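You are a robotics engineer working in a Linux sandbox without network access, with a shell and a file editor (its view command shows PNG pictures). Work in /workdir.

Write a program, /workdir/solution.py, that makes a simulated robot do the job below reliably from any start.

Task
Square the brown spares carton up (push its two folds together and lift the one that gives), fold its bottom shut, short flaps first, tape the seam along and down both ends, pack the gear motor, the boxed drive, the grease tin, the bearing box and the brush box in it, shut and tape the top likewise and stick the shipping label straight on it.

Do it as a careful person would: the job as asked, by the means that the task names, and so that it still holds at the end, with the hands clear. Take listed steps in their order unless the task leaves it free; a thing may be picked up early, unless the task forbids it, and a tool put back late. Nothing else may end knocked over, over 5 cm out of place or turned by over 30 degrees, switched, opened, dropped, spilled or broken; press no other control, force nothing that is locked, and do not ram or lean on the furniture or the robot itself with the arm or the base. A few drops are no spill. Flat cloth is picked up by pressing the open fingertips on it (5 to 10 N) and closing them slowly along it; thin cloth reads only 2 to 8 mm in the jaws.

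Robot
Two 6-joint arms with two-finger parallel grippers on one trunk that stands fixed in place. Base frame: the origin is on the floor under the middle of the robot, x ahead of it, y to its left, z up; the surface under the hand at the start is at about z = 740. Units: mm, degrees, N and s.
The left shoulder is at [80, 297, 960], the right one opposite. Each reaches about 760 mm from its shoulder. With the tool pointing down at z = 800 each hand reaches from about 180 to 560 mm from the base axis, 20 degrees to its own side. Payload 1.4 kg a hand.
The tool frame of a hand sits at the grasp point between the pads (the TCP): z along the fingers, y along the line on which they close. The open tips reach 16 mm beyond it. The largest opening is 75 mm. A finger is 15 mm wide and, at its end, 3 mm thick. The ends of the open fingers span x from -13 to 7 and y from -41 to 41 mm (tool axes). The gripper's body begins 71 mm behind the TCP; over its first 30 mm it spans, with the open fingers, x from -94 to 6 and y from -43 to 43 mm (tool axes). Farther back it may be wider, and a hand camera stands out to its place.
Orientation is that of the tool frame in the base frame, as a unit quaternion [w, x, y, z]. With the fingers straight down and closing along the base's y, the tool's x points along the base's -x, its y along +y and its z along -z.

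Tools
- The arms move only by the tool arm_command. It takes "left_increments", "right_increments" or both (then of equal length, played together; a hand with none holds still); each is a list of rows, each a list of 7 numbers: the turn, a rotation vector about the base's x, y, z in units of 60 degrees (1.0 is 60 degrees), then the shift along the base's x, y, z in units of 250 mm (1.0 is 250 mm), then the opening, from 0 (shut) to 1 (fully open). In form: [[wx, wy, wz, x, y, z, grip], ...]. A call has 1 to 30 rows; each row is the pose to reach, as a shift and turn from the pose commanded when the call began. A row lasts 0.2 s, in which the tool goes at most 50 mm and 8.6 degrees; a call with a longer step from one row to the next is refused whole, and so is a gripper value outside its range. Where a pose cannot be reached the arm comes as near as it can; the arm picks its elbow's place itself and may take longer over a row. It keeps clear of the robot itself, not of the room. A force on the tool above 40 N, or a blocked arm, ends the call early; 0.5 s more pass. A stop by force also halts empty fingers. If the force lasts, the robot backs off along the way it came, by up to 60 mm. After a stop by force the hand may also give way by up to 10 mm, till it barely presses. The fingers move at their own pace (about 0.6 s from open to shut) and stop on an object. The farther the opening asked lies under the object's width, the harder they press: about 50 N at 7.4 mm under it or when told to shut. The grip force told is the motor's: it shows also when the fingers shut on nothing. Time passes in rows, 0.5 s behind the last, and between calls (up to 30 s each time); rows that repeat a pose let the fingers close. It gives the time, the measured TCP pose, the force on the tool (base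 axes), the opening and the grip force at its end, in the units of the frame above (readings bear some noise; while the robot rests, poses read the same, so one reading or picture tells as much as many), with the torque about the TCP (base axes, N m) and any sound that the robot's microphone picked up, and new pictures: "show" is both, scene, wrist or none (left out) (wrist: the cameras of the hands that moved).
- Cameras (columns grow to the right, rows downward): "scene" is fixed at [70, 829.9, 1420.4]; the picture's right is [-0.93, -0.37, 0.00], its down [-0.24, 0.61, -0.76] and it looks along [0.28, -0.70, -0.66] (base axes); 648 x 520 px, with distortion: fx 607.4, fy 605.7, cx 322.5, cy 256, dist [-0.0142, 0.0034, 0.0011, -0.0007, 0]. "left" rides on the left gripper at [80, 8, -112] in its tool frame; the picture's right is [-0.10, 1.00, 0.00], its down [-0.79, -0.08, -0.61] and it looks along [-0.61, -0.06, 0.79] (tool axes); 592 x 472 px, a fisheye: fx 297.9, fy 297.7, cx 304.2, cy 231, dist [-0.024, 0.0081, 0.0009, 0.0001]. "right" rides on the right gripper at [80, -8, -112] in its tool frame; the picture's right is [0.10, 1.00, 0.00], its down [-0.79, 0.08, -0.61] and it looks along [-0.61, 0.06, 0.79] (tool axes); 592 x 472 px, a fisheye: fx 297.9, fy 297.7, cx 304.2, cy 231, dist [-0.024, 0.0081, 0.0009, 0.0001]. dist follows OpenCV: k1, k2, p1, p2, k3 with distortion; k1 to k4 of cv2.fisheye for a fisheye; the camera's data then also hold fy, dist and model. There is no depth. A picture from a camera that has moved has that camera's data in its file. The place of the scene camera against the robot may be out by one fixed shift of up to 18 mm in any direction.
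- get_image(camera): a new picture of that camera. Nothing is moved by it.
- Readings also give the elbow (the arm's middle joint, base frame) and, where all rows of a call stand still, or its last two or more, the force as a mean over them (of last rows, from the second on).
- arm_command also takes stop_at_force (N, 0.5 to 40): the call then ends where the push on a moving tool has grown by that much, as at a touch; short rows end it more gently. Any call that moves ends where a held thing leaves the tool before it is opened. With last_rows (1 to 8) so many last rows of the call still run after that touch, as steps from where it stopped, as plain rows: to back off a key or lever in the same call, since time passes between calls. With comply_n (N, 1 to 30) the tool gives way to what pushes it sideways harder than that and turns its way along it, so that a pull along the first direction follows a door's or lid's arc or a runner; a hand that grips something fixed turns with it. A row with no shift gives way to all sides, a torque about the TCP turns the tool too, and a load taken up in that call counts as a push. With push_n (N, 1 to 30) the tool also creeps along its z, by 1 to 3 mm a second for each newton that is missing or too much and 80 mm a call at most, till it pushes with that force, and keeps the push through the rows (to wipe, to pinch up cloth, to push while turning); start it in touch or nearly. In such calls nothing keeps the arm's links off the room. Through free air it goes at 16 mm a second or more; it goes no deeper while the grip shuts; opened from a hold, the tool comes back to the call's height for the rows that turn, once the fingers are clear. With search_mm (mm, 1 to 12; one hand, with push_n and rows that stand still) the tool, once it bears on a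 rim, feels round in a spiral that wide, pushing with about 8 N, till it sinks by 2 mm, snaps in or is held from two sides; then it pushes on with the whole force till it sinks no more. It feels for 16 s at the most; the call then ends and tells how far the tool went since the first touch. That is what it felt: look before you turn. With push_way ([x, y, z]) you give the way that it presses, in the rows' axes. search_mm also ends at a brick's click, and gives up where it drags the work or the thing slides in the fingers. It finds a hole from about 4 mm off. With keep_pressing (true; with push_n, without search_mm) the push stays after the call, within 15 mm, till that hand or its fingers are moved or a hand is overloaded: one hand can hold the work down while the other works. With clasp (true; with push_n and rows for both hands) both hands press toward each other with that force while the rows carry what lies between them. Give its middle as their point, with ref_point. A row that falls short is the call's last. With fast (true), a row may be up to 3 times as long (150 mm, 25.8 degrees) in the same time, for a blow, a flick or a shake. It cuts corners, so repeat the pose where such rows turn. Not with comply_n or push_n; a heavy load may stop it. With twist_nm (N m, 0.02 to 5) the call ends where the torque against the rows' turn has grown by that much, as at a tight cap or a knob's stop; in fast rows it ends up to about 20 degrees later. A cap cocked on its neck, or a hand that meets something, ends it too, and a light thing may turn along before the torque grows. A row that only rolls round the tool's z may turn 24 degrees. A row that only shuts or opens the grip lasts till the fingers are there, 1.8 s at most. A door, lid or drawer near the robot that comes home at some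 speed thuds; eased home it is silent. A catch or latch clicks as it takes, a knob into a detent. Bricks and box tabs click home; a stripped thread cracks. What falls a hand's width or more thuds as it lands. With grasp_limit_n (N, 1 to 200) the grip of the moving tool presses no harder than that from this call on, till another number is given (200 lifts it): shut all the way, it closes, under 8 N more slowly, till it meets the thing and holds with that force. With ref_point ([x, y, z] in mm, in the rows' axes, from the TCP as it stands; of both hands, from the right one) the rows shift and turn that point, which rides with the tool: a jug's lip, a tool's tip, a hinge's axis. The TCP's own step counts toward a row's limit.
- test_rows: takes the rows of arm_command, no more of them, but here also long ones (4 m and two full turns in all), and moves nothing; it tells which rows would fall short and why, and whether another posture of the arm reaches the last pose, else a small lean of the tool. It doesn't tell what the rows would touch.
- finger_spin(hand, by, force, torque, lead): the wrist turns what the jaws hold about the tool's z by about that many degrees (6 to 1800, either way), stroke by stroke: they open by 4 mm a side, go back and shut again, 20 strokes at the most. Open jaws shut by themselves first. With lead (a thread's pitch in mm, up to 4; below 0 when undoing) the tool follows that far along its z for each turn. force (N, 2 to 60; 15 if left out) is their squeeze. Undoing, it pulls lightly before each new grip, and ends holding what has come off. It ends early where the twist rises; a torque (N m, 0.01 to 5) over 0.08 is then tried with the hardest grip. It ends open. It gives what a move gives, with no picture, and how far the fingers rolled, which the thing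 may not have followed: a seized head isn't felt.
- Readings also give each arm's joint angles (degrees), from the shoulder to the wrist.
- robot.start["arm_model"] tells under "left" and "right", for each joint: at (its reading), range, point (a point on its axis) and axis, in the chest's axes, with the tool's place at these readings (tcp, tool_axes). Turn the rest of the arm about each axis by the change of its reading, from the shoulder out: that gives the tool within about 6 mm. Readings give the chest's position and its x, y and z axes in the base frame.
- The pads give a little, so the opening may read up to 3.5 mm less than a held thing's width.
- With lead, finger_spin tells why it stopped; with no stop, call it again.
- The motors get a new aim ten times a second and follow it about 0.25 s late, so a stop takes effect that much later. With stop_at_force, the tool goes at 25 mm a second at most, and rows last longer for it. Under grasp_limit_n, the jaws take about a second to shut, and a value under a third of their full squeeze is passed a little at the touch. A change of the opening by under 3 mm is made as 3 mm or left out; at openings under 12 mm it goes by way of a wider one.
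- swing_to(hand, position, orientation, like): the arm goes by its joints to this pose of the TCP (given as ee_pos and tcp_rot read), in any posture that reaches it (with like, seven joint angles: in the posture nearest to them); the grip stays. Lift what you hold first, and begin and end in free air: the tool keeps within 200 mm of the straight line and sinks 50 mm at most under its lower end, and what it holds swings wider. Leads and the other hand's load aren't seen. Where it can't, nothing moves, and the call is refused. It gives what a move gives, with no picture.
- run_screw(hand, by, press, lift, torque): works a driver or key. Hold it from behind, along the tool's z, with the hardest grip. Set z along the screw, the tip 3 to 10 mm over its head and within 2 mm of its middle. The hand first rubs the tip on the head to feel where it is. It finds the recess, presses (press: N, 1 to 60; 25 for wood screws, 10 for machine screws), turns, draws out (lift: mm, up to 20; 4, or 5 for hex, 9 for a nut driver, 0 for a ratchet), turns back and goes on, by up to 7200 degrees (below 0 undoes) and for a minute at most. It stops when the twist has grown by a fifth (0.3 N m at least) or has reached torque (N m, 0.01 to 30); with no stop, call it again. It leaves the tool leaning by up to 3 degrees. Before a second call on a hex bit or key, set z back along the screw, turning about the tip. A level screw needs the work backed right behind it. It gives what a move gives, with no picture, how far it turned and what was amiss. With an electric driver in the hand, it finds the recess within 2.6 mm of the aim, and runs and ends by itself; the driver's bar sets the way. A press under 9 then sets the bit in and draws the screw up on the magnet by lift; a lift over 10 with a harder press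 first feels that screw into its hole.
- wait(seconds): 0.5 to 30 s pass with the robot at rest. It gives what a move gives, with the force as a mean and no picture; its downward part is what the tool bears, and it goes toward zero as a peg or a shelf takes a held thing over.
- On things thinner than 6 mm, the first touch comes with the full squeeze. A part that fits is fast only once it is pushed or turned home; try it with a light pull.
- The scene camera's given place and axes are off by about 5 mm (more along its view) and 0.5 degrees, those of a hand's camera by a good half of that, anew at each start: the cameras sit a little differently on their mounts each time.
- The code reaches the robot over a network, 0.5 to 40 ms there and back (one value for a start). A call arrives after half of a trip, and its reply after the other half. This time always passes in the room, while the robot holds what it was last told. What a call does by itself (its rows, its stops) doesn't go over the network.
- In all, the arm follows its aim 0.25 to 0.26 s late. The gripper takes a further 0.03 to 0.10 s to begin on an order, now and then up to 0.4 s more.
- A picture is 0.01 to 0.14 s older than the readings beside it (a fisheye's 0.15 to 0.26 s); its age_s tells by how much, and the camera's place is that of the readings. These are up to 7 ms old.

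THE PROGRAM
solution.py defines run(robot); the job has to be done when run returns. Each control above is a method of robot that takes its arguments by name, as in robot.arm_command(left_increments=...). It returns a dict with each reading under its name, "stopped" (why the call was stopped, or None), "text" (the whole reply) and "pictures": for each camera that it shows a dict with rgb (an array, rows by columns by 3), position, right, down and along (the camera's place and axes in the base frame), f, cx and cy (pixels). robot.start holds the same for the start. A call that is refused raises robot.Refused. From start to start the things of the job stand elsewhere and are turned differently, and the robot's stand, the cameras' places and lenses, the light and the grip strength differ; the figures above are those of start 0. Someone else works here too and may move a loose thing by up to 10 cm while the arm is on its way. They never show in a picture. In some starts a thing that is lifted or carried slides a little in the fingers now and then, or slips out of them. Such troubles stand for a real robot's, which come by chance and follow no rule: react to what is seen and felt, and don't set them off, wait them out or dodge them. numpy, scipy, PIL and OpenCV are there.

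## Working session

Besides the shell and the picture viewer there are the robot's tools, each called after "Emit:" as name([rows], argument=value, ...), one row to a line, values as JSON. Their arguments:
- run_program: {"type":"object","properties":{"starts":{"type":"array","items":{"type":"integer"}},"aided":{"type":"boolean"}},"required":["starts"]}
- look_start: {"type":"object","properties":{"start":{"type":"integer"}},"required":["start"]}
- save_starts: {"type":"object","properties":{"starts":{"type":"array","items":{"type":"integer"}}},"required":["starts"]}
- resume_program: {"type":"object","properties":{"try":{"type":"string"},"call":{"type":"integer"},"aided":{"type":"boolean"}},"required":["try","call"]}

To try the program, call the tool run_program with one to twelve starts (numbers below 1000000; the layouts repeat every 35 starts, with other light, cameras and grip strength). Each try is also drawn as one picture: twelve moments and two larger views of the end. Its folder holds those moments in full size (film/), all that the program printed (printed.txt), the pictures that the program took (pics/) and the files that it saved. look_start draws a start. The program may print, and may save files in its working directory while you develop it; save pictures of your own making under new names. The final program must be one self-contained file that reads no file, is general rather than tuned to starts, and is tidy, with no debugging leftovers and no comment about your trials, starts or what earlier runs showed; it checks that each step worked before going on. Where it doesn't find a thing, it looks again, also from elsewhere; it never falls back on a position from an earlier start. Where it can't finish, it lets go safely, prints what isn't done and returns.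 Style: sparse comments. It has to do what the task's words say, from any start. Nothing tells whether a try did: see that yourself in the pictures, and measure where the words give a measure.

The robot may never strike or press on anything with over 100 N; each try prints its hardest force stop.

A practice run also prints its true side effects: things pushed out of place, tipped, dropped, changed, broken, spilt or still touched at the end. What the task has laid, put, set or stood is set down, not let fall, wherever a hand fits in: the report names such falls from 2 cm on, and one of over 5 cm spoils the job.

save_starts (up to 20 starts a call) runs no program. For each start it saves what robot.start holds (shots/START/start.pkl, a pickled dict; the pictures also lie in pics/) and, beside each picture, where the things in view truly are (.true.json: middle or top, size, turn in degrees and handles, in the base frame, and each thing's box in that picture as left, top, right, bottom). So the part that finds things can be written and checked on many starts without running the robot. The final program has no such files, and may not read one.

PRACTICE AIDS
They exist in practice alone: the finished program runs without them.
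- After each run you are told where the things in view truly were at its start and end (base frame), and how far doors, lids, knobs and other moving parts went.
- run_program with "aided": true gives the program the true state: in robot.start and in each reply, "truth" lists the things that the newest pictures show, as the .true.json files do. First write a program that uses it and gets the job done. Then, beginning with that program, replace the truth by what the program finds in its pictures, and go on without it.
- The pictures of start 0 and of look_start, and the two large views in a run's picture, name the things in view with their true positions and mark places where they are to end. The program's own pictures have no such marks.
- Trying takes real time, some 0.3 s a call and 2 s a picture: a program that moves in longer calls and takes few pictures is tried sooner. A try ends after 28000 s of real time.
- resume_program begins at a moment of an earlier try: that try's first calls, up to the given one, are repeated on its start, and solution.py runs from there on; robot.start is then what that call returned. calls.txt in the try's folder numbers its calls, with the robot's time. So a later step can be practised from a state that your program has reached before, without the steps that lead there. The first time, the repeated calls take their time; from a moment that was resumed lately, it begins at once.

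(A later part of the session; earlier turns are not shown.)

```bash
cd /workdir/src; cat arms.py
```

```text
CAMERA = {h: vec(80, 8 * SIDE[h], -112) for h in HANDS}


def tipped(point, R, grip=0):
    """The waypoint that puts the fingertips at a point."""
    return point - TIP * R[..., 2], R, grip


def pushing(hand, point, R, force, grip=0):
    return (*pressing(hand, *tipped(point, R)[:2], (force, point)), grip)


def between(A, B, f):
    w = turn_between(A, B)
    return rot(w, f * norm(w)) @ A


class Calibration:
    """By how much each arm's six joints and its camera's place are off their readings, as learnt from views of the carton."""
    WOBBLE = vec(.8, .8, .8, 3.5, 3.5, 3.5)  # what is left over in a single posture: turn and shift

    def __init__(self):
        self.offsets = np.zeros((2, 9))
        self.doubt = np.diag(np.tile((1.5, 1.2, 1.2, 2, 2, 2.2, 2, 2, 2), 2) ** 2)

    def true(self, hand, p, R):
        return chain(hand, joints_for(hand, p, R)[0] + self.offsets[HANDS.index(hand), :6])[:2]

    def command(self, hand, p, R, grip):
        q = joints_for(hand, p, R)[0] - self.offsets[HANDS.index(hand), :6]
        return *chain(hand, np.clip(q, *LIMITS.T))[:2], grip

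    def placed(self, shot, hand, read):
        """A picture with its camera's true place, and how an error in the offsets would turn and shift the hand."""
        i = HANDS.index(hand)
        p, R, points, axes = chain(hand, joints_for(hand, *read)[0] + self.offsets[i, :6])
        slopes, turn = np.zeros((6, 2, 9)), R @ read[1].T
        slopes[:, i] = np.block([[axes.T, 0 * R], [np.radians(np.cross(axes, p - points).T), R]])
        return dict(shot, position=p + turn @ (shot['position'] - read[0]) + R @ self.offsets[i, 6:], pivot=p, slopes=slopes.reshape(6, -1),
                    axes=turn @ np.column_stack([shot['right'], shot['down'], shot['along']]), calibration=self)

    def expected(self, views):
        """The covariance of the views' errors."""
        slopes = np.vstack([view.shot['slopes'] for view in views])
        return slopes @ self.doubt @ slopes.T + np.diag(np.tile(self.WOBBLE, len(views)) ** 2)

    def learn(self, fit):
        before, after = self.expected(fit.views), np.linalg.inv(fit.certainty)[fit.count:, fit.count:]
        gain = self.doubt @ np.vstack([view.shot['slopes'] for view in fit.views]).T @ np.linalg.inv(before)
        self.offsets = self.offsets + (gain @ fit.errors.ravel()).reshape(2, 9)
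        self.doubt = self.doubt - gain @ (before - after) @ gain.T + .01 * np.eye(18)


class Arms:
    """Moves the arms through waypoints (place, axes, grip) and keeps their readings."""

    def __init__(self, robot):
        self.robot, self.read, self.calibration = robot, dict(robot.start), Calibration()
        self.sent = {h: (*self.reading(h), min(1, self.opening(h) / 75)) for h in HANDS}

    def reading(self, hand):
        R = Rotation.from_quat(np.roll(self.read[hand + '_tcp_rot'], -1)).as_matrix()
        return np.array(self.read[hand + '_ee_pos'], float), R

    def pose(self, hand):
        return self.calibration.true(hand, *self.reading(hand))

    def aim(self, hand):
        p, R, grip = self.sent[hand]
        return *self.calibration.true(hand, p, R), grip

    def tip(self, hand):
        p, R = self.pose(hand)
        return p + TIP * R[:, 2]

    def trail(self, hand):
        return self.aim(hand)[0] - self.pose(hand)[0]

    def opening(self, hand):
        return self.read[hand + '_opening']

    def ask(self, control, **args):
        try:
            reply = getattr(self.robot, control)(**args)
        except self.robot.Refused as refusal:
            raise Failed(str(refusal)) from refusal
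        self.read.update(reply)
        return reply

    def picture(self, hand):
        shot = self.ask('get_image', camera=hand)['pictures'][hand]
        return dict(self.calibration.placed(shot, hand, self.reading(hand)), hand=hand, poses={h: (*self.pose(h), self.opening(h)) for h in HANDS})

    def rows(self, ways, speed, turn):
        rows = {h: [self.sent[h]] for h in ways}
        for i in range(max(map(len, ways.values()))):
            legs = {h: (rows[h][-1], self.calibration.command(h, *way[min(i, len(way) - 1)])) for h, way in ways.items()}
            need = max(max(norm(b[0] - a[0]) / speed, norm(turn_between(a[1], b[1])) / turn) for a, b in legs.values())
            n = max(1, int(np.ceil(need * 5 - 1e-6)))
            for h, (a, b) in legs.items():
                rows[h] += [(a[0] + (b[0] - a[0]) * k / n, between(a[1], b[1], k / n), b[2]) for k in range(1, n + 1)]
        return {h: r[1:] for h, r in rows.items()}

    def move(self, ways, speed=120, turn=35, hold=0, **options):
        """Plays a list of waypoints for each named hand."""
        rows = {h: r + r[-1:] * hold for h, r in self.rows(ways, speed, turn).items()}
        for i in range(0, len(next(iter(rows.values()))), 30):
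            args = {h + '_increments': [[*map(float, turn_between(self.sent[h][1], R) / 60), *map(float, (p - self.sent[h][0]) / 250), float(grip)]
                                        for p, R, grip in r[i:i + 30]] for h, r in rows.items()}
            reply = self.ask('arm_command', **args, **options)
            short = next((key for key in reply if 'hand out of reach' in key), None)
            for h, r in rows.items():
                self.sent[h] = r[i:i + 30][-1]
                if reply['stopped'] or short:
                    self.sent[h] = (*self.reading(h), self.sent[h][2])
                if short:  # makes the pose that the robot holds a known one again
                    with suppress(Failed):
                        self.ask('swing_to', hand=h, position=self.read[h + '_ee_pos'], orientation=self.read[h + '_tcp_rot'], like=self.read[h + '_joint angles'])
            lost = re.search(r'row (\d+) \((\w+) hand\): the held thing left', reply['stopped'] or '')
            if lost and self.sent[lost[2]][2] > 0:  # open jaws hold nothing that could be lost
                rest = {h: [(*self.calibration.true(h, p, R), grip) for p, R, grip in r[i + int(lost[1]) - 1:]] for h, r in rows.items()}
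                return self.move(rest, speed, turn, **options)
            if reply['stopped'] or short:
                raise Failed(reply['stopped'] or short)

    def both(self, pairs, **how):
        return self.move(dict(zip(HANDS, zip(*pairs))), **how)

    def lag(self, hand, most):
        """By how much the joints trail their command, as far as a force of `most` explains it."""
        q = joints_for(hand, *self.pose(hand))[0]
        lag = joints_for(hand, *self.aim(hand)[:2])[0] - q
        points, axes = chain(hand, q)[2:]
        give = np.cross(axes, self.tip(hand) - points) / 1000 / STIFFNESS[:, None]
        force = np.linalg.lstsq(give, np.radians(lag), rcond=None)[0]
        return lag * min(1, most / max(norm(force), 1e-6))

    def track(self, goals, within=4, tries=3, most=16, speed=60):
        """Takes hands to waypoints against a load, leading each by what it lags. Tells how far off they stay."""
        for _ in range(tries):
            self.move({h: [(*chain(h, joints_for(h, p, R)[0] + self.lag(h, most))[:2], grip)] for h, (p, R, grip) in goals.items()}, speed=speed)
            off = max(norm(self.tip(h) - p - TIP * R[:, 2]) for h, (p, R, _) in goals.items())
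            if off < within:
                break
        return off

    def grip(self, hand, grip, hold=2, **options):
        self.move({hand: [(*self.aim(hand)[:2], grip)]}, hold=hold, **options)
        return self.opening(hand)

    def shift(self, hand, by, **how):
        p, R, grip = self.aim(hand)
        self.move({hand: [(p + by, R, grip)]}, **how)

    def route(self, hand, goal, balls, boxes):
        """Joint angles along a clear way to the goal."""
        a, b = joints_for(hand, *self.aim(hand)[:2])[0], joints_for(hand, *goal[:2])[0]
        t = np.linspace(0, 1, 25)
        bumps = np.stack([np.interp(t, (0, .2, .8, 1), y) for y in ((0, 1, 0, 0), (0, 0, 1, 0))], 1)

        def joints(x):
            return a + t[:, None] * (b - a) + bumps @ x.reshape(-1, 2, 6)

        ends = gaps(*arm_balls(hand, np.stack([a, b]), balls), boxes).min(-1) - 2
        wanted = np.minimum(35, np.minimum(ends[0] + 120 * t, ends[1] + 120 * (1 - t)))

        def lack(q):
            room, clear = joint_room(q), gaps(*arm_balls(hand, q, balls), boxes).min(-1)
            return np.maximum(np.maximum(wanted - clear, 4 * (min(3, room[0, 0], room[0, -1]) - room)), 0).max(-1)

        def score(x):
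            q = joints(x)
            return -lack(q) - .03 * norm(np.diff(q, axis=1) * (3, 3, 3, 1.5, 1.5, .7)).sum(-1)

        x = np.zeros(12)
        if lack(joints(x))[0] > 3:
            span = np.tile((25, 45, 45, 40, 30, 40), 2)
            x = search(score, -span, span, size=96, rounds=8, first=x)[0]
            if lack(joints(x))[0] > 25:
                raise Failed('no clear way for the %s hand' % hand)
        return joints(x)[0]

    def travel(self, goals, boxes, loads=None, speed=220):
        """Takes hands through free air to their waypoints, together where they stay well apart."""
        ways = {}
        for hand, goal in goals.items():
            other = OTHER[hand]
            p, R, grip = goals[other] if other in ways else self.aim(other)
            balls = hand_balls(75 * max(goal[2], self.aim(hand)[2]))
            balls = np.vstack([balls, loads[hand]]) if loads and hand in loads else balls
            q = self.route(hand, goal, balls, [TOP] + TRUNK + boxes + arm_boxes(other, p, R, 75 * grip))
            ways[hand] = q, balls
        if len(ways) == 2:
            (a, ra), (b, rb) = (arm_balls(h, *ways[h]) for h in HANDS)
            if (norm(a[:, :, None] - b[:, None]) - ra[:, None] - rb).min() > 40:
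                return self.follow({h: w[0] for h, w in ways.items()}, goals, speed)
        for hand, (q, _) in ways.items():
            self.follow({hand: q}, goals, speed)

    def follow(self, joints, goals, speed):
        t = np.linspace(0, 24, 241)
        poses = {h: chain(h, np.stack([np.interp(t, range(25), j) for j in q.T], 1))[:2] for h, q in joints.items()}
        time = np.max([np.maximum(norm(np.diff(p, axis=0)) / speed, norm(turn_between(R[:-1], R[1:])) / 39) for p, R in poses.values()], 0)
        time = np.concatenate([[0], np.cumsum(time)])
        at = np.searchsorted(time, np.linspace(0, time[-1], int(time[-1] * 5) + 2)[1:-1])
        self.move({h: [(p[i], R[i], goals[h][2]) for i in at] + [goals[h]] for h, (p, R) in poses.items()}, speed=245, turn=42)

    def viewpoint(self, hand, target, boxes, az, tilt, far, other=None, grip=0):
        """A waypoint whose camera sees the target from about that direction and distance."""
        p, R, g = other or self.aim(OTHER[hand])
        boxes = [TOP] + TRUNK + boxes + arm_boxes(OTHER[hand], p, R, 75 * g)
        now = joints_for(hand, *self.aim(hand)[:2])[0]

        def poses(x):
            V = aimed(az + x[:, 0], tilt + x[:, 1], x[:, 2])
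            R = V @ rot(Y, 19)
            return target - (far + x[:, 3:]) * V[..., 2] - apply(R, CAMERA[hand]), R

        def score(x):
            q, room = joints_for(hand, *poses(x))
            clear = gaps(*arm_balls(hand, q, hand_balls(75 * grip)), boxes).min(-1)
            cost = .1 * np.abs(x[:, 0]) + .3 * np.abs(x[:, 1]) + .05 * np.abs(x[:, 3]) + .05 * np.abs(q - now).max(-1)
            return 3 * np.minimum(np.minimum(room - 5, clear - 35), 0) - cost

        p, R = poses(search(score, (-60, -20, -180, -100), (60, 20, 180, 100), size=120)[0][None])
        return p[0], R[0], grip
```

```bash
cd /workdir/src; cat dev.py; cat ../dev/sh.py; cat ../dev/vt.py; cat mk.py
```

```text
import pickle, base64, json, sys, time
import builtins
OUT = []
def print(*a, end='\n', loud=False):
    OUT.append(' '.join(map(str, a)) + end)
    if loud: builtins.print(*a)
np.set_printoptions(precision=1, suppress=True, linewidth=200)
PARTS = {'left wall': ((-116.7,0,0), None), 'right wall': ((116.7,0,0), None), 'back wall': ((0,0,81.7), None), 'carton': ((0,0,-81.7), None)}
for e_, s_ in (('bottom', -1), ('top', 1)):
    PARTS.update({'left %s flap' % e_: ((-116.7,46.7*s_,0), (0,0,-s_)), 'right %s flap' % e_: ((116.7,46.7*s_,0), (0,0,s_)),
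                  'front %s flap' % e_: ((0,50.5*s_,-81.7), (s_,0,0)), 'back %s flap' % e_: ((0,50.5*s_,81.7), (-s_,0,0))})
def merged(shots):
    return {t['name'].replace('brown spares ', '').replace('carton ', '').replace('red ', ''): t for s in shots for t in s['truth'] or []}
def cpose(t):
    M, W = [], []
    for k, v in t.items():
        if k in PARTS:
            p, a = PARTS[k]
            if a is None: M.append(p); W.append(v['centre'])
            else:
                for s in (-50, 50): M.append(vec(*p) + s * vec(*a)); W.append(vec(*v['pivot']) + s * vec(*v['axis']))
    M, W = np.array(M, float), np.array(W, float)
    if len(M) < 3: return None
    R = Rotation.align_vectors(W - W.mean(0), M - M.mean(0))[0].as_matrix()
    return W.mean(0) - R @ M.mean(0), R
def true_thing(name, t):
    az = t['yaw'] + (0 if name == 'tape gun' else 90)
    return Thing(name, t['centre'], wrap(az, 180) if name != 'tape gun' else az)
def true_flat(t):
    k = next(k for k in ('left wall', 'back wall', 'right wall') if k in t); az = azimuth(-vec(*t[k]['axis']))
    if 'carton' in t: az = t['carton']['yaw'] + 90
    return Thing('flat carton', vec(*t[k]['centre']) - {'l': 116, 'b': -79.5, 'r': -115.5}[k[0]] * heading(az + 90), az)
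def true_carton(t, old):
    c, A = cpose(t); end = 'top' if A[2, 1] > 0 else 'bottom'
    az = old.az + wrap(azimuth(A[:, 0]) - old.az, 180)
    new = Carton(c, az, old.hinge, old.flaps)
    for name, way in (('left', -A[:, 0]), ('right', A[:, 0]), ('front', -A[:, 2]), ('back', A[:, 2])):
        if '%s %s flap' % (name, end) in t: new.flaps[new.facing(way)] = t['%s %s flap' % (name, end)]['now']
    return new
def describe(t):
    r = cpose(t)
    if r is None: return 'unseen'
    c, A = r; w = [v['now'] for k, v in t.items() if k.endswith('t wall')][:1]
    fl = ' '.join('%s=%d' % (''.join(x[0] for x in k.split()[:2]), v['now']) for k, v in sorted(t.items()) if 'flap' in k and abs(v['now']) > 2)
    return 'c%s az%.0f tip%.0f lean%.0f w%s %s' % (np.round(c), wrap(azimuth(A[:, 2]) + 45, 180) + 45, np.degrees(np.arccos(np.clip(-A[2, 1], -1, 1))), np.degrees(np.arcsin(A[2, 2])), w, fl)


class DevArms(Arms):
    def picture(self, hand):
        s = Arms.picture(self, hand); s['truth'] = self.read.get('truth'); s['time'] = self.read['time_s']; s['tag'] = LOG['tag']
        LOG['shots'].append(dict(s, calibration=dict(vars(s['calibration'])), rgb=cv2.imencode('.png', s['rgb'])[1], belief=pickle.dumps(plain(LOG['job']))))
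        return s
    def ask(self, control, **args):
        t0 = time.time(); r = Arms.ask(self, control, **args); LOG['wall'][control] = LOG['wall'].get(control, 0) + time.time() - t0
        for ln in r.get('text', '').split('\n'):
            if (ln.split(':')[0] not in r or ' hand ' in ln.split(':')[0] or 'sound' in ln or ln.startswith('stopped')) and 'joints allow' not in ln and ln.strip() and ln != 'taken':
                print('   >> %.0f' % r['time_s'], ln[:220])
        return r


def plain(job):
    def pack(v):
        if isinstance(v, Thing): return ('#', type(v).__name__, dict(vars(v)))
        if isinstance(v, list): return [pack(x) for x in v]
        return {k: pack(x) for k, x in v.items()} if isinstance(v, dict) else v
    return pack({k: v for k, v in vars(job).items() if k not in ('arms', 'load')})
def unpack(v):
    if isinstance(v, tuple) and len(v) == 3 and isinstance(v[0], str) and v[0] == '#':
        o = object.__new__(globals()[v[1]]); o.__dict__.update(v[2]); return o
    if isinstance(v, list): return [unpack(x) for x in v]
    return {k: unpack(x) for k, x in v.items()} if isinstance(v, dict) else v
LOG = dict(shots=[], marks=[], tag='', wall={}, step='')


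class Dev(Job):
    def __init__(self, robot):
        Job.__init__(self, robot); self.arms = DevArms(robot); LOG['job'] = self
    def note(self, *a):
        if a and isinstance(a[0], str) and a[0] == 'AGAIN':
            import traceback; e = a[1]; print('AGAIN t=%.0f' % self.arms.read['time_s'], LOG['step'], str(e)[:110], [f.name + ':%d' % f.lineno for f in traceback.extract_tb(e.__traceback__)][1:4], loud=True)
            LOG['again'] = LOG.get('again', 0) + 1
            if LOG['again'] > PATIENCE: raise Failed('out of patience')
            return
        print(' ', *[np.round(x, 1) if isinstance(x, float) else x for x in a])
    def watch(self, tag='', cam='scene'):
        if not WATCH: return
        t = merged([dict(truth=self.arms.ask('get_image', camera=cam).get('truth')) if cam == 'scene' else self.arms.picture(cam)])
        if cam == 'right' and 'handles' in t.get('tape gun', {}):
            g = t['tape gun']; p, R = self.arms.pose('right'); G = R @ self.gun_grip.T
            print('  ~', tag, 'gun in hand: centre', (vec(*g['centre']) - p) @ G + HANDLE - 29 * Z, 'handle', (vec(*g['handles'][0]) - p) @ G + HANDLE - vec(-93.4, -17, 29), self.arms.opening('right'), self.arms.read['right_finger_force']); return t
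        print('  ~', tag, describe(t), *[('%s%s' % (h[0], np.round(self.arms.pose(h)[0] - self.arms.aim(h)[0]))) for h in HANDS])
        return t
    def views(self, *hands):
        LOG['tag'] = sys._getframe(1).f_code.co_name + '/' + sys._getframe(2).f_code.co_name
        if SETTLE and LOG['tag'].startswith(('look', 'confirm')):
            a = self.arms.ask('get_image', camera=hands[0])['pictures'][hands[0]]; self.arms.ask('wait', seconds=.5); v = Job.views(self, *hands); b = v[0].shot
            g = [np.float32(cv2.cvtColor(s['rgb'], cv2.COLOR_RGB2GRAY))[:330] for s in (a, b)]; print('  settle', np.round(cv2.phaseCorrelate(*g)[0], 1), end=';'); return v
        return Job.views(self, *hands)
    def survey(self):
        Job.survey(self); t = merged(LOG['shots'])
        if t: print('  corner', self.corner[:2], *[compare(v, t) for v in self.things.values()])
    def update_carton(self, views):
        g = self.carton; fit = Job.update_carton(self, views); t = merged([v.shot for v in views]); c = self.carton
        print('  seen' if fit else '  UNSEEN', 'moved', np.round(c.centre - g.centre)[:2], round(c.az - g.az), compare(c, t), 'sh%.0f' % getattr(c, 'shear', 0), np.round(getattr(c, 'flaps', [])), '|', describe(t))
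        if 'label' in LOG['step'] and 'shipping label' in t and cpose(t):
            T = true_carton(t, c); print('    label', (vec(*t['shipping label']['centre']) - T.centre) @ rot(Z, T.az), t['shipping label']['yaw'] + 90 - T.az, t['shipping label']['foot_top_z'])
        if 'pack' in LOG['step'] and self.packed and self.packed[-1].name in t and cpose(t):
            k = self.packed[-1]; T = true_carton(t, c)
            print('    ', k.name, np.round((vec(*t[k.name]['centre']) - T.centre) @ rot(Z, T.az - 90)), t[k.name]['yaw'], 'plan', np.round((k.centre - g.centre) @ rot(Z, g.az - 90))[:2], {a: v for a, v in t[k.name].items() if 'tilt' in a or 'lean' in a})
        return fit
    def spot(self, name, views, *a):
        g = self.things[name]; ok = Job.spot(self, name, views, *a); c = self.things[name]
        print('  spot' if ok else '  UNSPOTTED', 'moved', np.round(c.centre - g.centre)[:2], round(c.az - g.az), compare(c, merged([v.shot for v in views])))
        return ok
    def roller_miss(self, roller):
        seen = Job.roller_miss(self, roller); t = merged(LOG['shots'][-1:]); g = t.get('tape gun', {}); G = self.arms.pose('right')[1] @ self.gun_grip.T; err = None
        if 'handles' in g:
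            d = unit(vec(*g['handles'][0]) - vec(*g['centre'])); e = unit(G @ vec(-93.4, -17, 0))
            T = rot(np.cross(e, d), np.degrees(np.arccos(e @ d))) @ G; c = self.carton; A = rot(Z, c.az); now = cpose(t)
            err = (vec(*g['centre']) + T @ vec(141, -50, 0) - c.lid(*roller) + ((c.centre - now[0]) * (1, 1, 0) if now else 0)) @ A
        print('  aim', seen, 'true', err); return seen


def compare(c, t):
    try:
        if c.name == 'label feeder': l = t['shipping label']; T = true_thing(c.name, dict(l, centre=vec(*l['centre']) + 26 * heading(l['yaw'] + 90)))
        elif c.name == 'flat carton': T = true_flat(t)
        elif c.name == 'carton': T = true_carton(t, c)
        elif c.name == 'tube': p, A = cpose(t); T = Thing('tube', p, azimuth(A[:, 1]))
        elif c.name == 'lying carton': p, A = cpose(t); T = Thing('tube', p + 38.5 * A[:, 1], azimuth(-A[:, 1]))
        else: T = true_thing(c.name, t[c.name])
    except Exception: return c.name[:4] + '?'
    return '%s(%d,%d,%d)' % (c.name[:4], *np.round(c.centre - T.centre)[:2], round(wrap(c.az - T.az, min(180, LOOKS.get(c.name, (0, 0, 180))[2]))))


def NOTE(*a):
    if a[0] != 'find' or a[2] < .5 or a[3] < .3: print('   ', *['%.2f' % x if isinstance(x, (float, np.floating)) else x for x in a], end=';')


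def run(robot):
    job = Dev(robot); first = 0
    if RESUME:
        first, state, job.arms.sent, *cal = pickle.loads(base64.b64decode(RESUME)); job.__dict__.update(unpack(state)); job.arms.calibration.__dict__.update(*cal)
    try:
        for k, (name, *step) in enumerate(job.steps()):
            if first <= k < LAST:
                LOG["tag"] = LOG["step"] = name; print('[%d] %s t=%.0f' % (k, name, job.arms.read['time_s'])); job.attempt(*step)
                LOG['marks'].append((k + 1, job.arms.read['time_s'], pickle.dumps((k + 1, plain(job), job.arms.sent, dict(vars(job.arms.calibration))))))
    except Failed as e:
        import traceback; print('FAILED', LOG['step'], str(e)[:110], [f.name + ':%d' % f.lineno for f in traceback.extract_tb(e.__traceback__)][1:4], loud=True)
    finally:
        print('offsets', *job.arms.calibration.offsets)
        print('wall', {k: round(v) for k, v in LOG['wall'].items()}, 'cpu %.0f' % time.process_time())
        open('log.txt', 'w').write(''.join(OUT))
        pickle.dump({k: v for k, v in LOG.items() if k != 'job'}, open('log.pkl', 'wb'))
#!/usr/bin/env python3
# sh.py COLS SCALE RUN[:i:j] ... : hand pictures from the logs
import sys,glob,pickle,cv2,numpy as np
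ims=[]
for a in sys.argv[3:]:
    r,*ij=a.split(':')
    for d in sorted(glob.glob('/workdir/runs/%s*'%r if '_' not in r else '/workdir/runs/'+r)):
        L=list(enumerate(pickle.load(open(d+'/log.pkl','rb'))['shots']))
        if len(ij)==1: L=[l for l in L if l[1]['tag']==ij[0]]
        elif ij: L=L[slice(*[int(x) if x else None for x in ij])]
        for k,s in L:
            im=cv2.resize(cv2.imdecode(s['rgb'],1)[::-1,::-1,::-1],None,fx=float(sys.argv[2]),fy=float(sys.argv[2]),interpolation=cv2.INTER_AREA if float(sys.argv[2])<1 else cv2.INTER_CUBIC)
            cv2.putText(im,'%s %d %s %s'%(d.split('/')[-1].replace('start',''),k,s['hand'][0],s['tag']),(4,14),0,.45,(0,255,255),1); ims.append(im)
c=int(sys.argv[1])
while len(ims)%c: ims.append(ims[0]*0)
cv2.imwrite('/tmp/m.png',np.vstack([np.hstack(ims[i:i+c]) for i in range(0,len(ims),c)]))
import os; os.environ['OMP_NUM_THREADS']=os.environ['OPENBLAS_NUM_THREADS']='1'
import glob,pickle,time,sys
for f in ('core','arms','world','eyes','job','dev'): exec(open('/workdir/src/%s.py'%f).read())
cv2.setNumThreads(1)
def view(s,cal=None):
    s=dict(s,rgb=cv2.imdecode(s['rgb'],1))
    if 'calibration' not in s or cal:
        cal=cal or Calibration(); h=s['hand']
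        if 'calibration' in s:
            old=Calibration(); old.__dict__.update(s['calibration']); i=HANDS.index(h)
            rd={k:(*old.command(k,*v[:2],0)[:2],v[2]) for k,v in s['poses'].items()}; p,R=s['poses'][h][:2]
            s=dict(s,poses=rd,position=rd[h][0]+rd[h][1]@(R.T@(s['position']-p)-old.offsets[i,6:]))
        s=cal.placed(s,h,s['poses'][h][:2]); s['poses']={k:(*cal.true(k,*v[:2]),v[2]) for k,v in s['poses'].items()}
    else:
        c=Calibration(); c.__dict__.update(s['calibration']); s['calibration']=c
    return View(s)
def shots(run,tag=None):
    return [s for d in sorted(glob.glob('/workdir/runs/%s'%run+('' if '_' in run else '*')+'/log.pkl')) for s in pickle.load(open(d,'rb'))['shots'] if tag in (None,s['tag'])]
def belief(s):
    b=unpack(pickle.loads(s['belief']))
    for t in b['things'].values():
        if isinstance(t,Carton) and not hasattr(t,'shear'): t.shear=0.
    return b
def draw(fits,k=1,crop=None):
    ims={}
    for f in fits:
        P=marked(f.thing.outline(),f.marks)
        for v,e,(seen,n,w,like) in zip(f.views,f.errors,f.edges(1)):
            im=ims.setdefault(id(v),cv2.resize(np.uint8(v.shot['rgb'][...,::-1]*(.6+.4*v.free[...,None])),None,fx=k,fy=k,interpolation=cv2.INTER_CUBIC if k>=1 else cv2.INTER_AREA))
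            for p,l in zip(v.project(P[seen],e),like.max(1)): cv2.circle(im,tuple(np.int32(((p+.5)*k-.5)*8)),8,(255,255,0) if l>.45 else (0,0,255),-1,8,3)
    return [np.ascontiguousarray(im[::-1,::-1]) for im in ims.values()]
def sheet(ims,c,name='/tmp/m.png'):
    ims=list(ims)
    while len(ims)%c: ims.append(ims[0]*0)
    cv2.imwrite(name,np.vstack([np.hstack(ims[i:i+c]) for i in range(0,len(ims),c)]))
print=builtins.print
#!/usr/bin/env python3
# mk.py [-r RUN STEP] [-l LAST] [-w] [extra.py]: builds the practice solution.py
import sys,glob,pickle,base64,os,py_compile
os.chdir('/workdir/src'); a=sys.argv[1:]; res=''; last=99
if '-r' in a:
    i=a.index('-r'); d=sorted(glob.glob('/workdir/runs/%s*'%a[i+1]))[0]; m=[m for m in pickle.load(open(d+'/log.pkl','rb'))['marks'] if m[0]==int(a[i+2])][0]
    res=base64.b64encode(m[2]).decode(); print(d.split('/')[-1],'call',[l.split()[0] for l in open(d+'/calls.txt') if l.split()[0].isdigit() and abs(float(l.split()[1])-m[1])<.06][-1])
if '-l' in a: last=int(a[a.index('-l')+1])
fs=[f for f in ('core.py','arms.py','world.py','eyes.py','job.py','dev.py') if os.path.exists(f)]+[f for f in a if f.endswith('.py')]
open('/workdir/solution.py','w').write(''.join(open(f).read() for f in fs)+'\nRESUME=%r\nLAST=%d\nWATCH=%r\nSETTLE=%r\nPATIENCE=%d\n'%(res,last,'-w' in a,'-s' in a,int(a[a.index('-p')+1]) if '-p' in a else 4))
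py_compile.compile('/workdir/solution.py',doraise=True)
```

```bash
cd /workdir/runs; grep -n -A28 "STEP 13\|pack the grease" 108_start18/log.txt | cut -c1-260 | head -90
```

```text
104:[13] pack the grease tin t=493
105-  plan right -35.0 [-19.6  14.6   6.7   9.5   5. ] [-25.   -0.9   4.9   3.4  -1.5  14.2   7.1   0.2   0.1  28.4  22.7   0.1]
106-  relay 8.0 [330.1   4.9  -0. ]
107-    find grease tin 0.96 0.10 0.20;  spot moved [29. -9.] 0 grea(24,1,0)
108-  trail [-0.   0.4 -4.8] [ 0.4 -2.  -3.2]
109-    find grease tin 0.90 0.11 0.48;  spot moved [-2.  7.] 0 grea(22,8,0)
110-  trail [-0.   0.4 -4.8] [ 4.4 -0.2  5.3]
111-  lifted 48.5 [ -6.9   1.1 -15.4]
112-   >> 511 stopped in row 8 (right hand): the arm was blocked; the commanded pose is now the measured one
113:AGAIN t=511 pack the grease tin stopped in row 8 (right hand): the arm was blocked; the commanded pose is now the measured one ['placed:1866', 'pack:1805', 'carry:1799']
114-   >> 522 right hand out of reach, approached as far as the arm can: row 10 (row 10: the arm is stretched; short by 11.0 mm and 0.0 degrees)
115-    fit carton 0.96;  seen moved [ 4. -0.] 0 cart(9,6,0) sh1 [-37.  -0. -37.  -1.] | c[408.   7. 792.] az89 tip180 lean0 w[89.2] lt=-35 rb=89 rt=-35
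116-     boxed drive [32. 43. 23.] 171.0 plan [38. 48.] {'tilt': 0}
117-[14] pack the bearing box t=526
118-  plan left -10.5 [ 3.7 21.   8.5 20.1  4.9] [-24.6   0.1   6.4  -4.5   1.2  13.1  -5.3   0.2  -0.1  34.  -18.9   5.1]
119-  spot moved [10. 16.] 5 bear(-4,21,0)
120-  trail [-1.9  1.9 -1.1] [ -3.3   5.8 -15. ]
121-AGAIN t=534 pack the bearing box the fingers have met something ['placed:1866', 'pack:1808', 'carry:1790']
122-  down [1.4 0.  2.3]
123-    fit carton 0.97;  seen moved [-2. -1.] 0 cart(7,5,0) sh1 [-38.   0. -37.  -1.] | c[408.   7. 792.] az89 tip180 lean0 w[89.2] lt=-35 rb=89 rt=-35
124-     boxed drive [32. 43. 23.] 171.0 plan [33. 49.] {'tilt': 0}
125-  spot moved [-5.  4.] 2 bear(-9,26,2)
126-  plan left -9.6 [ 3.7 24.7  9.2 28.1  5.1] [-10.    0.6   8.   -7.4   0.9   1.7  -4.8   0.1  -0.1  31.1 -18.6   7.3]
127-  spot moved [ 3. -6.] -1 bear(-6,20,1)
128-  trail [-0.8  1.8 -2. ] [-2.5  0.6 -2. ]
129-  spot moved [ 2. -6.] 0 bear(-4,14,1)
130-  trail [-0.8  1.8 -2. ] [ -1.3   0.7 -20.8]
131-AGAIN t=570 pack the bearing box the fingers have met something ['placed:1866', 'pack:1808', 'carry:1790']
132-    fit carton 0.97;  seen moved [1. 1.] 0 cart(7,5,1) sh1 [-39.   0. -37.  -1.] | c[408.   7. 792.] az89 tip180 lean0 w[89.2] bb=90 lt=-35 rt=-35
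133-     boxed drive [32. 43. 23.] 171.0 plan [36. 50.] {'tilt': 0}
134-  spot moved [-3. 11.] 1 bear(-7,25,2)
135-  plan left -11.2 [ 2.6 11.8  9.6 24.6  5. ] [-25.   -0.1   7.8  -7.9   1.4  10.2  -5.2   0.2  -0.4  29.  -16.2   8. ]
136-  relay 8.8 [349.   26.2   1.3]
137-  spot moved [ 7. -9.] 1 bear(0,16,3)
138-  trail [-1.6  0.2 -2. ] [ 0.3 -0.4 -2.9]
139-  spot moved [ 1. -4.] -3 bear(1,12,0)
140-  trail [-1.6  0.2 -2. ] [ 0.4 -1.5 -1.3]
141-  lifted 41.8 [-2.5 -0.3 -9.4]
```

```bash
cd /workdir/runs; awk '$2>500 && $2<527' 108_start18/calls.txt | cut -c1-330; cat ../src/core.py
```

```text
265 500.4 s arm_command
266 500.4 s get_image
267 502.8 s arm_command
268 502.8 s get_image
269 504.4 s arm_command
270 505.1 s arm_command
271 507.4 s arm_command
272 508.8 s arm_command
273 511.4 s arm_command
274 512.5 s arm_command
275 515.0 s arm_command
276 516.1 s arm_command
277 519.5 s arm_command
278 522.1 s arm_command
279 522.8 s swing_to
280 525.6 s arm_command
281 525.6 s get_image
282 525.7 s get_image
"""Set up the brown spares carton, tape its bottom, pack it, tape its top and label it."""
import re
from contextlib import suppress
from copy import copy
from functools import partial
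from itertools import product

import cv2
import numpy as np
from scipy.linalg import block_diag
from scipy.spatial.transform import Rotation

X, Y, Z = EYE = np.eye(3)
HANDS = ('left', 'right')
SIDE = {'left': 1, 'right': -1}
OTHER = {'left': 'right', 'right': 'left'}
TABLE = 740.0
TIP = 16.0
LIMITS = np.array([[-148, 173], [-88, 118], [24, 175], [-88, 88], [2, 178], [-118, 118]], float)
STIFFNESS = np.array([80, 80, 80, 10, 10, 10.0])  # N m per radian


class Failed(Exception):
    """A step did not work."""


class Moved(Failed):
    """A thing has been seen in another place than the one that was planned for."""


# Geometry. Most of these functions take whole batches.

def vec(*a):
    return np.stack(np.broadcast_arrays(*a), -1).astype(float)


def dot(a, b):
    return (a * b).sum(-1)


def norm(a):
    return np.sqrt(dot(a, a))


def unit(a):
    return a / np.maximum(norm(a), 1e-9)[..., None]


def sin(deg):
    return np.sin(np.radians(deg))


def cos(deg):
    return np.cos(np.radians(deg))


def heading(deg):
    return vec(cos(deg), sin(deg), 0)


def azimuth(a):
    return np.degrees(np.arctan2(a[..., 1], a[..., 0]))


def wrap(deg, period=360):
    return (deg + period / 2) % period - period / 2


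def rot(axis, deg):
    w = unit(axis) * np.radians(deg)[..., None]
    return Rotation.from_rotvec(w.reshape(-1, 3)).as_matrix().reshape(*w.shape, 3)


def turn_between(A, B):
    """The rotation vector, in degrees, that takes A to B."""
    return Rotation.from_matrix(B @ np.swapaxes(A, -1, -2)).as_rotvec(degrees=True)


def apply(R, a):
    return dot(R, np.asarray(a)[..., None, :])


def frame(z, x):
    """Tool axes with the fingers along z and the camera's side toward x."""
    z = unit(z)
    x = unit(x - dot(x, z)[..., None] * z)
    x, z = np.broadcast_arrays(x, z)
    return np.stack([x, np.cross(z, x), z], -1)


def aimed(az, tilt, roll=0):
    """Fingers leaning from straight down toward az; with no roll the camera is underneath."""
    return rot(Z, az) @ rot(-Y, tilt) @ frame(-Z, -X) @ rot(Z, roll)


def search(score, lo, hi, size=240, rounds=7, first=None):
    """Maximises a batched score within bounds."""
    rng = np.random.default_rng(1)
    lo, hi = np.asarray(lo, float), np.asarray(hi, float)
    x = rng.uniform(lo, hi, (3 * size, len(lo)))
    if first is not None:
        x = np.vstack([first, x])
    s = score(x)
    for k in range(rounds):
        best = np.argsort(-s)[:size // 12]
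        step = (hi - lo) * .1 * .04 ** (k / rounds)
        new = np.clip(x[rng.choice(best, size)] + step * rng.normal(size=(size, len(lo))), lo, hi)
        x, s = np.vstack([x[best], new]), np.concatenate([s[best], score(new)])
    return x[np.argmax(s)], s.max()


# The arms' kinematics and shape.

def joint_room(q):
    return np.minimum((q - LIMITS[:, 0]) * (1, 1, .5, 1, 1, 1), LIMITS[:, 1] - q).min(-1)


def joints_for(hand, p, R):
    """Joint angles for a tool pose, and the degrees left to the nearest stop (below 0: out of reach)."""
    s, x, z = SIDE[hand], R[..., 0], R[..., 2]
    w = p - 166.3 * z - 44 * x - vec(60, 300 * s, 960)
    az = azimuth(w)
    e = heading(az)
    pitch = wrap(np.degrees(np.arctan2(dot(z, e), z[..., 2])) - 135) + 135
    r, h = dot(w, e) - 20 - 74 * sin(pitch), w[..., 2] - 74 * cos(pitch)
    c = (r * r + h * h - 264 ** 2 - 252.25 ** 2) / (2 * 264 * 252.25)
    bend = np.degrees(np.arccos(np.clip(c, -1, 1)))
    q2 = np.degrees(np.arctan2(r, h) - np.arctan2(252.25 * sin(bend), 264 + 252.25 * cos(bend)))
    out = np.degrees(np.arcsin(np.clip(dot(z, heading(az + 90)), -1, 1)))
    x0 = cos(pitch)[..., None] * e - sin(pitch)[..., None] * Z
    roll = np.degrees(np.arctan2(dot(x, np.cross(z, x0)), dot(x, x0)))
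    q = vec(-s * az, q2, bend + 13.76, pitch - q2 - bend - 13.76, 90 + s * out, -s * roll)
    return q, joint_room(q) - 100 * np.maximum(c - 1, 0)


def chain(hand, q):
    """Tool pose, and the six joints' points and axes, at the joint angles q."""
    s = SIDE[hand]
    q1, q2, q3, q4, q5, q6 = np.moveaxis(q, -1, 0)[..., None]
    e, n = heading(-s * q1[..., 0]), heading(90 - s * q1[..., 0])

    def way(t):
        return sin(t) * e + cos(t) * Z

    pitch = q2 + q3 + q4
    base = vec(60, 300 * s, 960) + 0 * e
    shoulder = base + 20 * e
    elbow = shoulder + 264 * way(q2)
    wrist = elbow + 252.25 * way(q2 + q3 - 13.76)
    w, x0 = wrist + 74 * way(pitch), way(pitch + 90)
    z = sin(q5) * way(pitch) - s * cos(q5) * n
    R = frame(z, cos(q6) * x0 - s * sin(q6) * np.cross(z, x0))
    points = np.stack([base, shoulder, elbow, wrist, w, w], -2)
    return w + 44 * R[..., 0] + 166.3 * z, R, points, np.stack([-s * Z + 0 * e, n, n, n, -s * x0, -s * z], -2)


def pressing(hand, p, R, *loads):
    """The pose to command so that the soft arm rests at (p, R) while it exerts the loads (force, point)."""
    q, room = joints_for(hand, p, R)
    if room < -5:
        return p, R
    points, axes = chain(hand, q)[2:]
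    torque = sum(dot(axes, np.cross(at - points, force)) for force, at in loads) / 1000
    return chain(hand, q + np.degrees(torque / STIFFNESS))[:2]


PALM = np.array([(x, y, -77, 12) for x in (-84, -57, -30, -3) for y in (-33, -11, 11, 33)]
                + [(-44, 0, z, 31) for z in (-110, -140, -170)] + [(-80, 0, -96, 15), (91, -8, -124, 22), (91, 8, -124, 22)]
                + [(x, 0, -122, 12) for x in (0, 22, 44, 66)], float)
FINGER = np.array([(x, r, z, r) for z, r, xs in ((14, 2, (-6, 5)), (2, 3.5, (-17, -7, 4)), (-12, 6, (-28, -14, 1)),
                                                 (-28, 8, (-42, -22, -1)), (-48, 11, (-80, -55, -30, -4))) for x in xs], float)


def hand_balls(opening, fingers=True):
    """The gripper as balls (x, y, z, radius) in the tool's axes."""
    one = FINGER + (0, opening / 2, 0, 0)
    return np.vstack([one, one * (1, -1, 1, 1), PALM]) if fingers else PALM


def arm_balls(hand, q, balls):
    """Centres and radii of the given balls, which ride on the tool, and of those of the arm."""
    p, R, at, axes = chain(hand, q)
    up = -SIDE[hand] * axes[..., 4, :]
    shoulder, elbow, wrist, w = (at[..., k, :] for k in (1, 2, 3, 4))
    links = [(w + t * up, 31) for t in (15, -15, -45, -70)] + [(wrist + t * axes[..., 3, :], 33) for t in (-15, 15)]
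    links += [(wrist + t * (elbow - wrist), 37) for t in np.linspace(.15, 1, 6)]
    links += [(elbow + t * (shoulder - elbow), 42) for t in (.2, .4, .6)]
    centres = np.concatenate([p[..., None, :] + balls[:, :3] @ np.swapaxes(R, -1, -2), np.stack([c for c, _ in links], -2)], -2)
    return centres, np.concatenate([balls[:, 3], [r for _, r in links]])


def block(centre, az, size):
    """An upright box on the table, as middle, axes and half sizes."""
    return vec(centre[0], centre[1], TABLE + size[2] / 2), rot(Z, az), np.array(size) / 2


def gaps(centres, radii, boxes):
    """The distance from each ball to the nearest box."""
    flat = centres.reshape(-1, 3).astype(np.float32)
    least = np.full(len(flat), 999, np.float32)
    for middle, axes, half in boxes:
        d = np.abs(np.float32(axes.T) @ flat.T - np.float32(middle @ axes)[:, None]) - np.float32(half)[:, None]
        least = np.minimum(least, np.sqrt((np.maximum(d, 0) ** 2).sum(0)) + np.minimum(d.max(0), 0))
    return least.reshape(centres.shape[:-1]) - radii


def link_box(a, b, r):
    return (a + b) / 2, frame(b - a, X if abs(unit(b - a)[0]) < .9 else Y), vec(r, r, norm(b - a) / 2 + r / 2)


def arm_boxes(hand, p, R, opening):
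    at, axes = chain(hand, joints_for(hand, p, R)[0])[2:]
    up = -SIDE[hand] * axes[4]
    parts = [((x, s * (opening / 2 + y), z), (dx, y, dz)) for s in (1, -1)
             for x, y, z, dx, dz in ((-5, 3.5, 7, 12, 9), (-15, 7, -12, 22, 10), (-40, 13, -46, 47, 24))]
    parts += [((-44, 0, -78), (51, 45, 10)), ((-44, 0, -140), (30, 30, 56)), ((46, 0, -124), (62, 24, 18))]
    return [(p + R @ vec(*c), R, vec(*half)) for c, half in parts] + [
        link_box(at[4] + 15 * up, at[4] - 74 * up, 34), link_box(at[2], at[3], 36), link_box(at[1], at[2], 40)]


TOP = (vec(400, 0, TABLE - 200), EYE, vec(1500, 1500, 200))
TRUNK = [(vec(60, 300 * s, 850), EYE, vec(50, 50, 115)) for s in (1, -1)] + [
    (vec(-80, 0, 1100), EYE, vec(55, 50, 400)), (vec(0, 0, 750), EYE, vec(162, 460, 112))]


def ease(hand, p, R, balls, boxes, joints=True):
    """How well poses can be taken: the least of the joints' room in degrees and the clearance in millimetres."""
    q, room = joints_for(hand, p, R)
    clear = gaps(*arm_balls(hand, q, balls), boxes).min(-1)
    return np.minimum(room, clear) if joints else clear
```

```bash
cd /workdir/src; cat world.py
```

```text
# The things of the job. Sizes are given along their own direction, across it, and upward.

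GOODS = ('gear motor', 'boxed drive', 'grease tin', 'bearing box', 'brush box')
SIZES = {'gear motor': (102, 40, 40), 'boxed drive': (85, 50, 32), 'grease tin': (50, 50, 40), 'bearing box': (42, 42, 28),
         'brush box': (56, 36, 22), 'label feeder': (118, 120, 75), 'flat carton': (261, 392, 13), 'tube': (261, 237, 167),
         'lying carton': (185, 167, 237)}
GUN_PARTS = (((-92, -17, 29), (61, 14, 15)), ((30, 9, 29), (60, 54, 29)), ((117, -33, 29), (37, 30, 29)))
LABEL, LABEL_ASIDE = vec(114, 76, 0), 33.0
HALF = vec(118.5, 83.5, 0)
FLAP = 80.0
STANDING, UPRIGHT, FLOOR = 921.5, 841.0, 747.0
# Where each of the goods is to lie, from the carton's middle: away from the robot, and to its left.
SLOTS = dict(zip(GOODS, ((42, -58), (38, 58), (-36, -74), (-36, 72), (-34, 0))))
LEANS = np.arange(-25, 66, 5.0)
SQUEEZE = dict(zip(GOODS, (30, 16, 22, 14, 12)))


def drum(centre, radius, height):
    return [(centre, (radius * .983, radius * .263, height / 2), rot(Z, turn)) for turn in range(0, 180, 30)]


OUTLINES = {'gear motor': [((-15.5, 0, 19.5), (23.5, 19, 19), EYE), ((23, 0, 20), (15, 19.5, 19.5), EYE), ((-12, 0, 39), (12, 14, .3), EYE)],
            'grease tin': drum((0, 0, 20), 25, 40),
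            'tape gun': [((-93, -17, 29), (60, 11, 13), EYE)] + drum((37, 8, 29), 53, 48),
            'label feeder': [((-26, 0, 75), (57, 38, .2), EYE)],
            'flat carton': [((0, 0, 7), (132, 196.5, .4), rot(-X, 1))]}


class Thing:
    def __init__(self, name, centre, az, base=TABLE):
        self.name, self.centre, self.az = name, vec(centre[0], centre[1], base), az

    def at(self, u, v=0, z=0):
        return self.centre + apply(rot(Z, self.az), vec(u, v, z))

    def boxes(self):
        if self.name == 'tape gun':
            return [(self.at(*c), rot(Z, self.az), vec(*half)) for c, half in GUN_PARTS]
        label = [(self.at(-26, 0, 75), rot(Z, self.az), LABEL / 2 + Z)] if self.name == 'label feeder' else []
        size = vec(*SIZES[self.name])
        return [(self.at(0, 0, size[2] / 2), rot(Z, self.az), size / 2)] + label

    def outline(self):
        """The boxes that make up what a camera sees of the thing."""
        if self.name not in OUTLINES:
            return self.boxes()
        return [(self.at(*c), rot(Z, self.az) @ axes, vec(*half)) for c, half, axes in OUTLINES[self.name]]

    def varied(self, x):
        thing = copy(self)
        thing.centre, thing.az = self.centre + vec(*x[:2], 0), self.az + x[2]
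        return thing


class Carton(Thing):
    """The carton on end. Its direction is that of the seam; even flaps are the short ones, and 90 degrees is shut."""
    taped = labelled = False

    def __init__(self, centre, az, hinge, flaps=(0, 0, 0, 0)):
        super().__init__('carton', centre, az)
        self.hinge, self.flaps, self.shear = hinge, np.array(flaps, float), 0.0

    def out(self, k):
        return heading(self.az + 90 * k)

    def facing(self, way):
        return max(range(4), key=lambda k: self.out(k) @ way)

    def lid(self, u=0, v=0, up=0):
        """A place on the shut flaps."""
        return self.at(u, v, self.hinge - TABLE + 3.5 + up)

    def crease(self, k):
        return self.centre + (HALF[k % 2] - 1.8) * self.out(k) + (self.hinge - TABLE - 3.8 * (1 - k % 2)) * Z

    def boxes(self, thick=1.8):
        """Walls and flaps; what they are made thicker by is added outside."""
        boxes = []
        for k in range(4):
            R, top, width = rot(Z, self.az + 90 * k + self.shear * (1 - k % 2)), self.crease(k), HALF[1 - k % 2]
            top = self.centre + rot(Z, self.shear * (k % 2)) @ (top - self.centre)
            F = R @ rot(-Y, self.flaps[k])
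            boxes += [(top - (top[2] - TABLE) / 2 * Z + (thick - 1.8) * R[:, 0], R, vec(thick, width, (top[2] - TABLE) / 2)),
                      (top + F @ vec(thick - 1.8, 0, FLAP / 2), F, vec(thick, width - 5, FLAP / 2))]
        return boxes

    def varied(self, x):
        carton = super().varied(x)
        carton.shear, carton.flaps = self.shear + x[3], self.flaps + x[4:]
        return carton

    def outline(self):
        bottom = [(self.at(0, 0, 4), rot(Z, self.az), vec(117, 82, 3))] if self.hinge == UPRIGHT else []
        return self.boxes() + bottom


class Lying(Thing):
    """The carton on its side with an open end toward the robot: the tube on a long wall, or the taped one on a short wall."""
    shear = 0.0

    def outline(self):
        length, _, height = SIZES[self.name]
        erect = Carton((0, 0), *((90, STANDING) if self.name == 'tube' else (0, UPRIGHT)))
        erect.shear = self.shear
        A = rot(Z, self.az) @ rot(-Y, 90)
        return [(self.at(length / 2, 0, height / 2 * cos(self.shear)) + A @ (c - TABLE * Z), A @ R, half) for c, R, half in erect.outline()]

    def varied(self, x):
        thing = super().varied(x)
        thing.shear = self.shear + x[3]
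        return thing


# Squaring, in the flat carton's axes. A hand chooses its lean and its place along the fold: these are the least, the most and the best.
FOLD_CHOICE = (-5, -30), (40, 20), (8, -5)


def stopping(angle, lean, start):
    """The shut left fingertips and their axes. At this slant their upper edge meets the fold between its two layers."""
    return start, rot(-X, 35.0 + 0 * angle) @ aimed(0, lean)


def lifting(angle, lean, start):
    """The middle between the open right fingertips, and their axes. One pad is on the rising fold, the other tip over the top wall."""
    aside, depth = np.interp(angle, (74, 90, 112, 136), (0, 6, 13, 24)), np.interp(angle, (30, 88), (0, 5))
    R = rot(X, 16.0 + 0 * angle) @ aimed(0, lean)
    return start + vec(0, 162 * (cos(2) - cos(angle)) - aside, 162 * (sin(angle) - sin(2)) - depth) + 35 * R[..., 1], R


def fold_poses(hand, x):
    if hand == 'left':
        return tipped(*stopping(vec(2, 90, 90), x[:, :1], vec(x[:, 1:], vec(206, 204, 170), 3)))[:2]
    return tipped(*lifting(vec(2, 45, 90), x[:, :1], vec(x[:, 1:], vec(-212, -198, -198), 3)))[:2]


# The tape gun: where it is held, its roller and its centre of mass, and its shape as balls.
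HANDLE, ROLLER, GUN_MASS = vec(-55, -17, 20), vec(141, -50, 29), vec(20, -10, 29)
GUN_WEIGHT, ROLLER_RADIUS = 3.8, 13.0
GUN_BALLS = np.array([(x, -17, 29, 17) for x in range(-138, -30, 26)] + [(37 + 26 * cos(a), 8 + 26 * sin(a), 29, 29) for a in range(0, 360, 45)]
                     + [(x, y, z, 14) for x, y in ((95, -18), (95, -45), (118, -22), (141, -50), (141, -14)) for z in (14, 44)], float)
WORKING_GRIP = aimed(180, 0)
```

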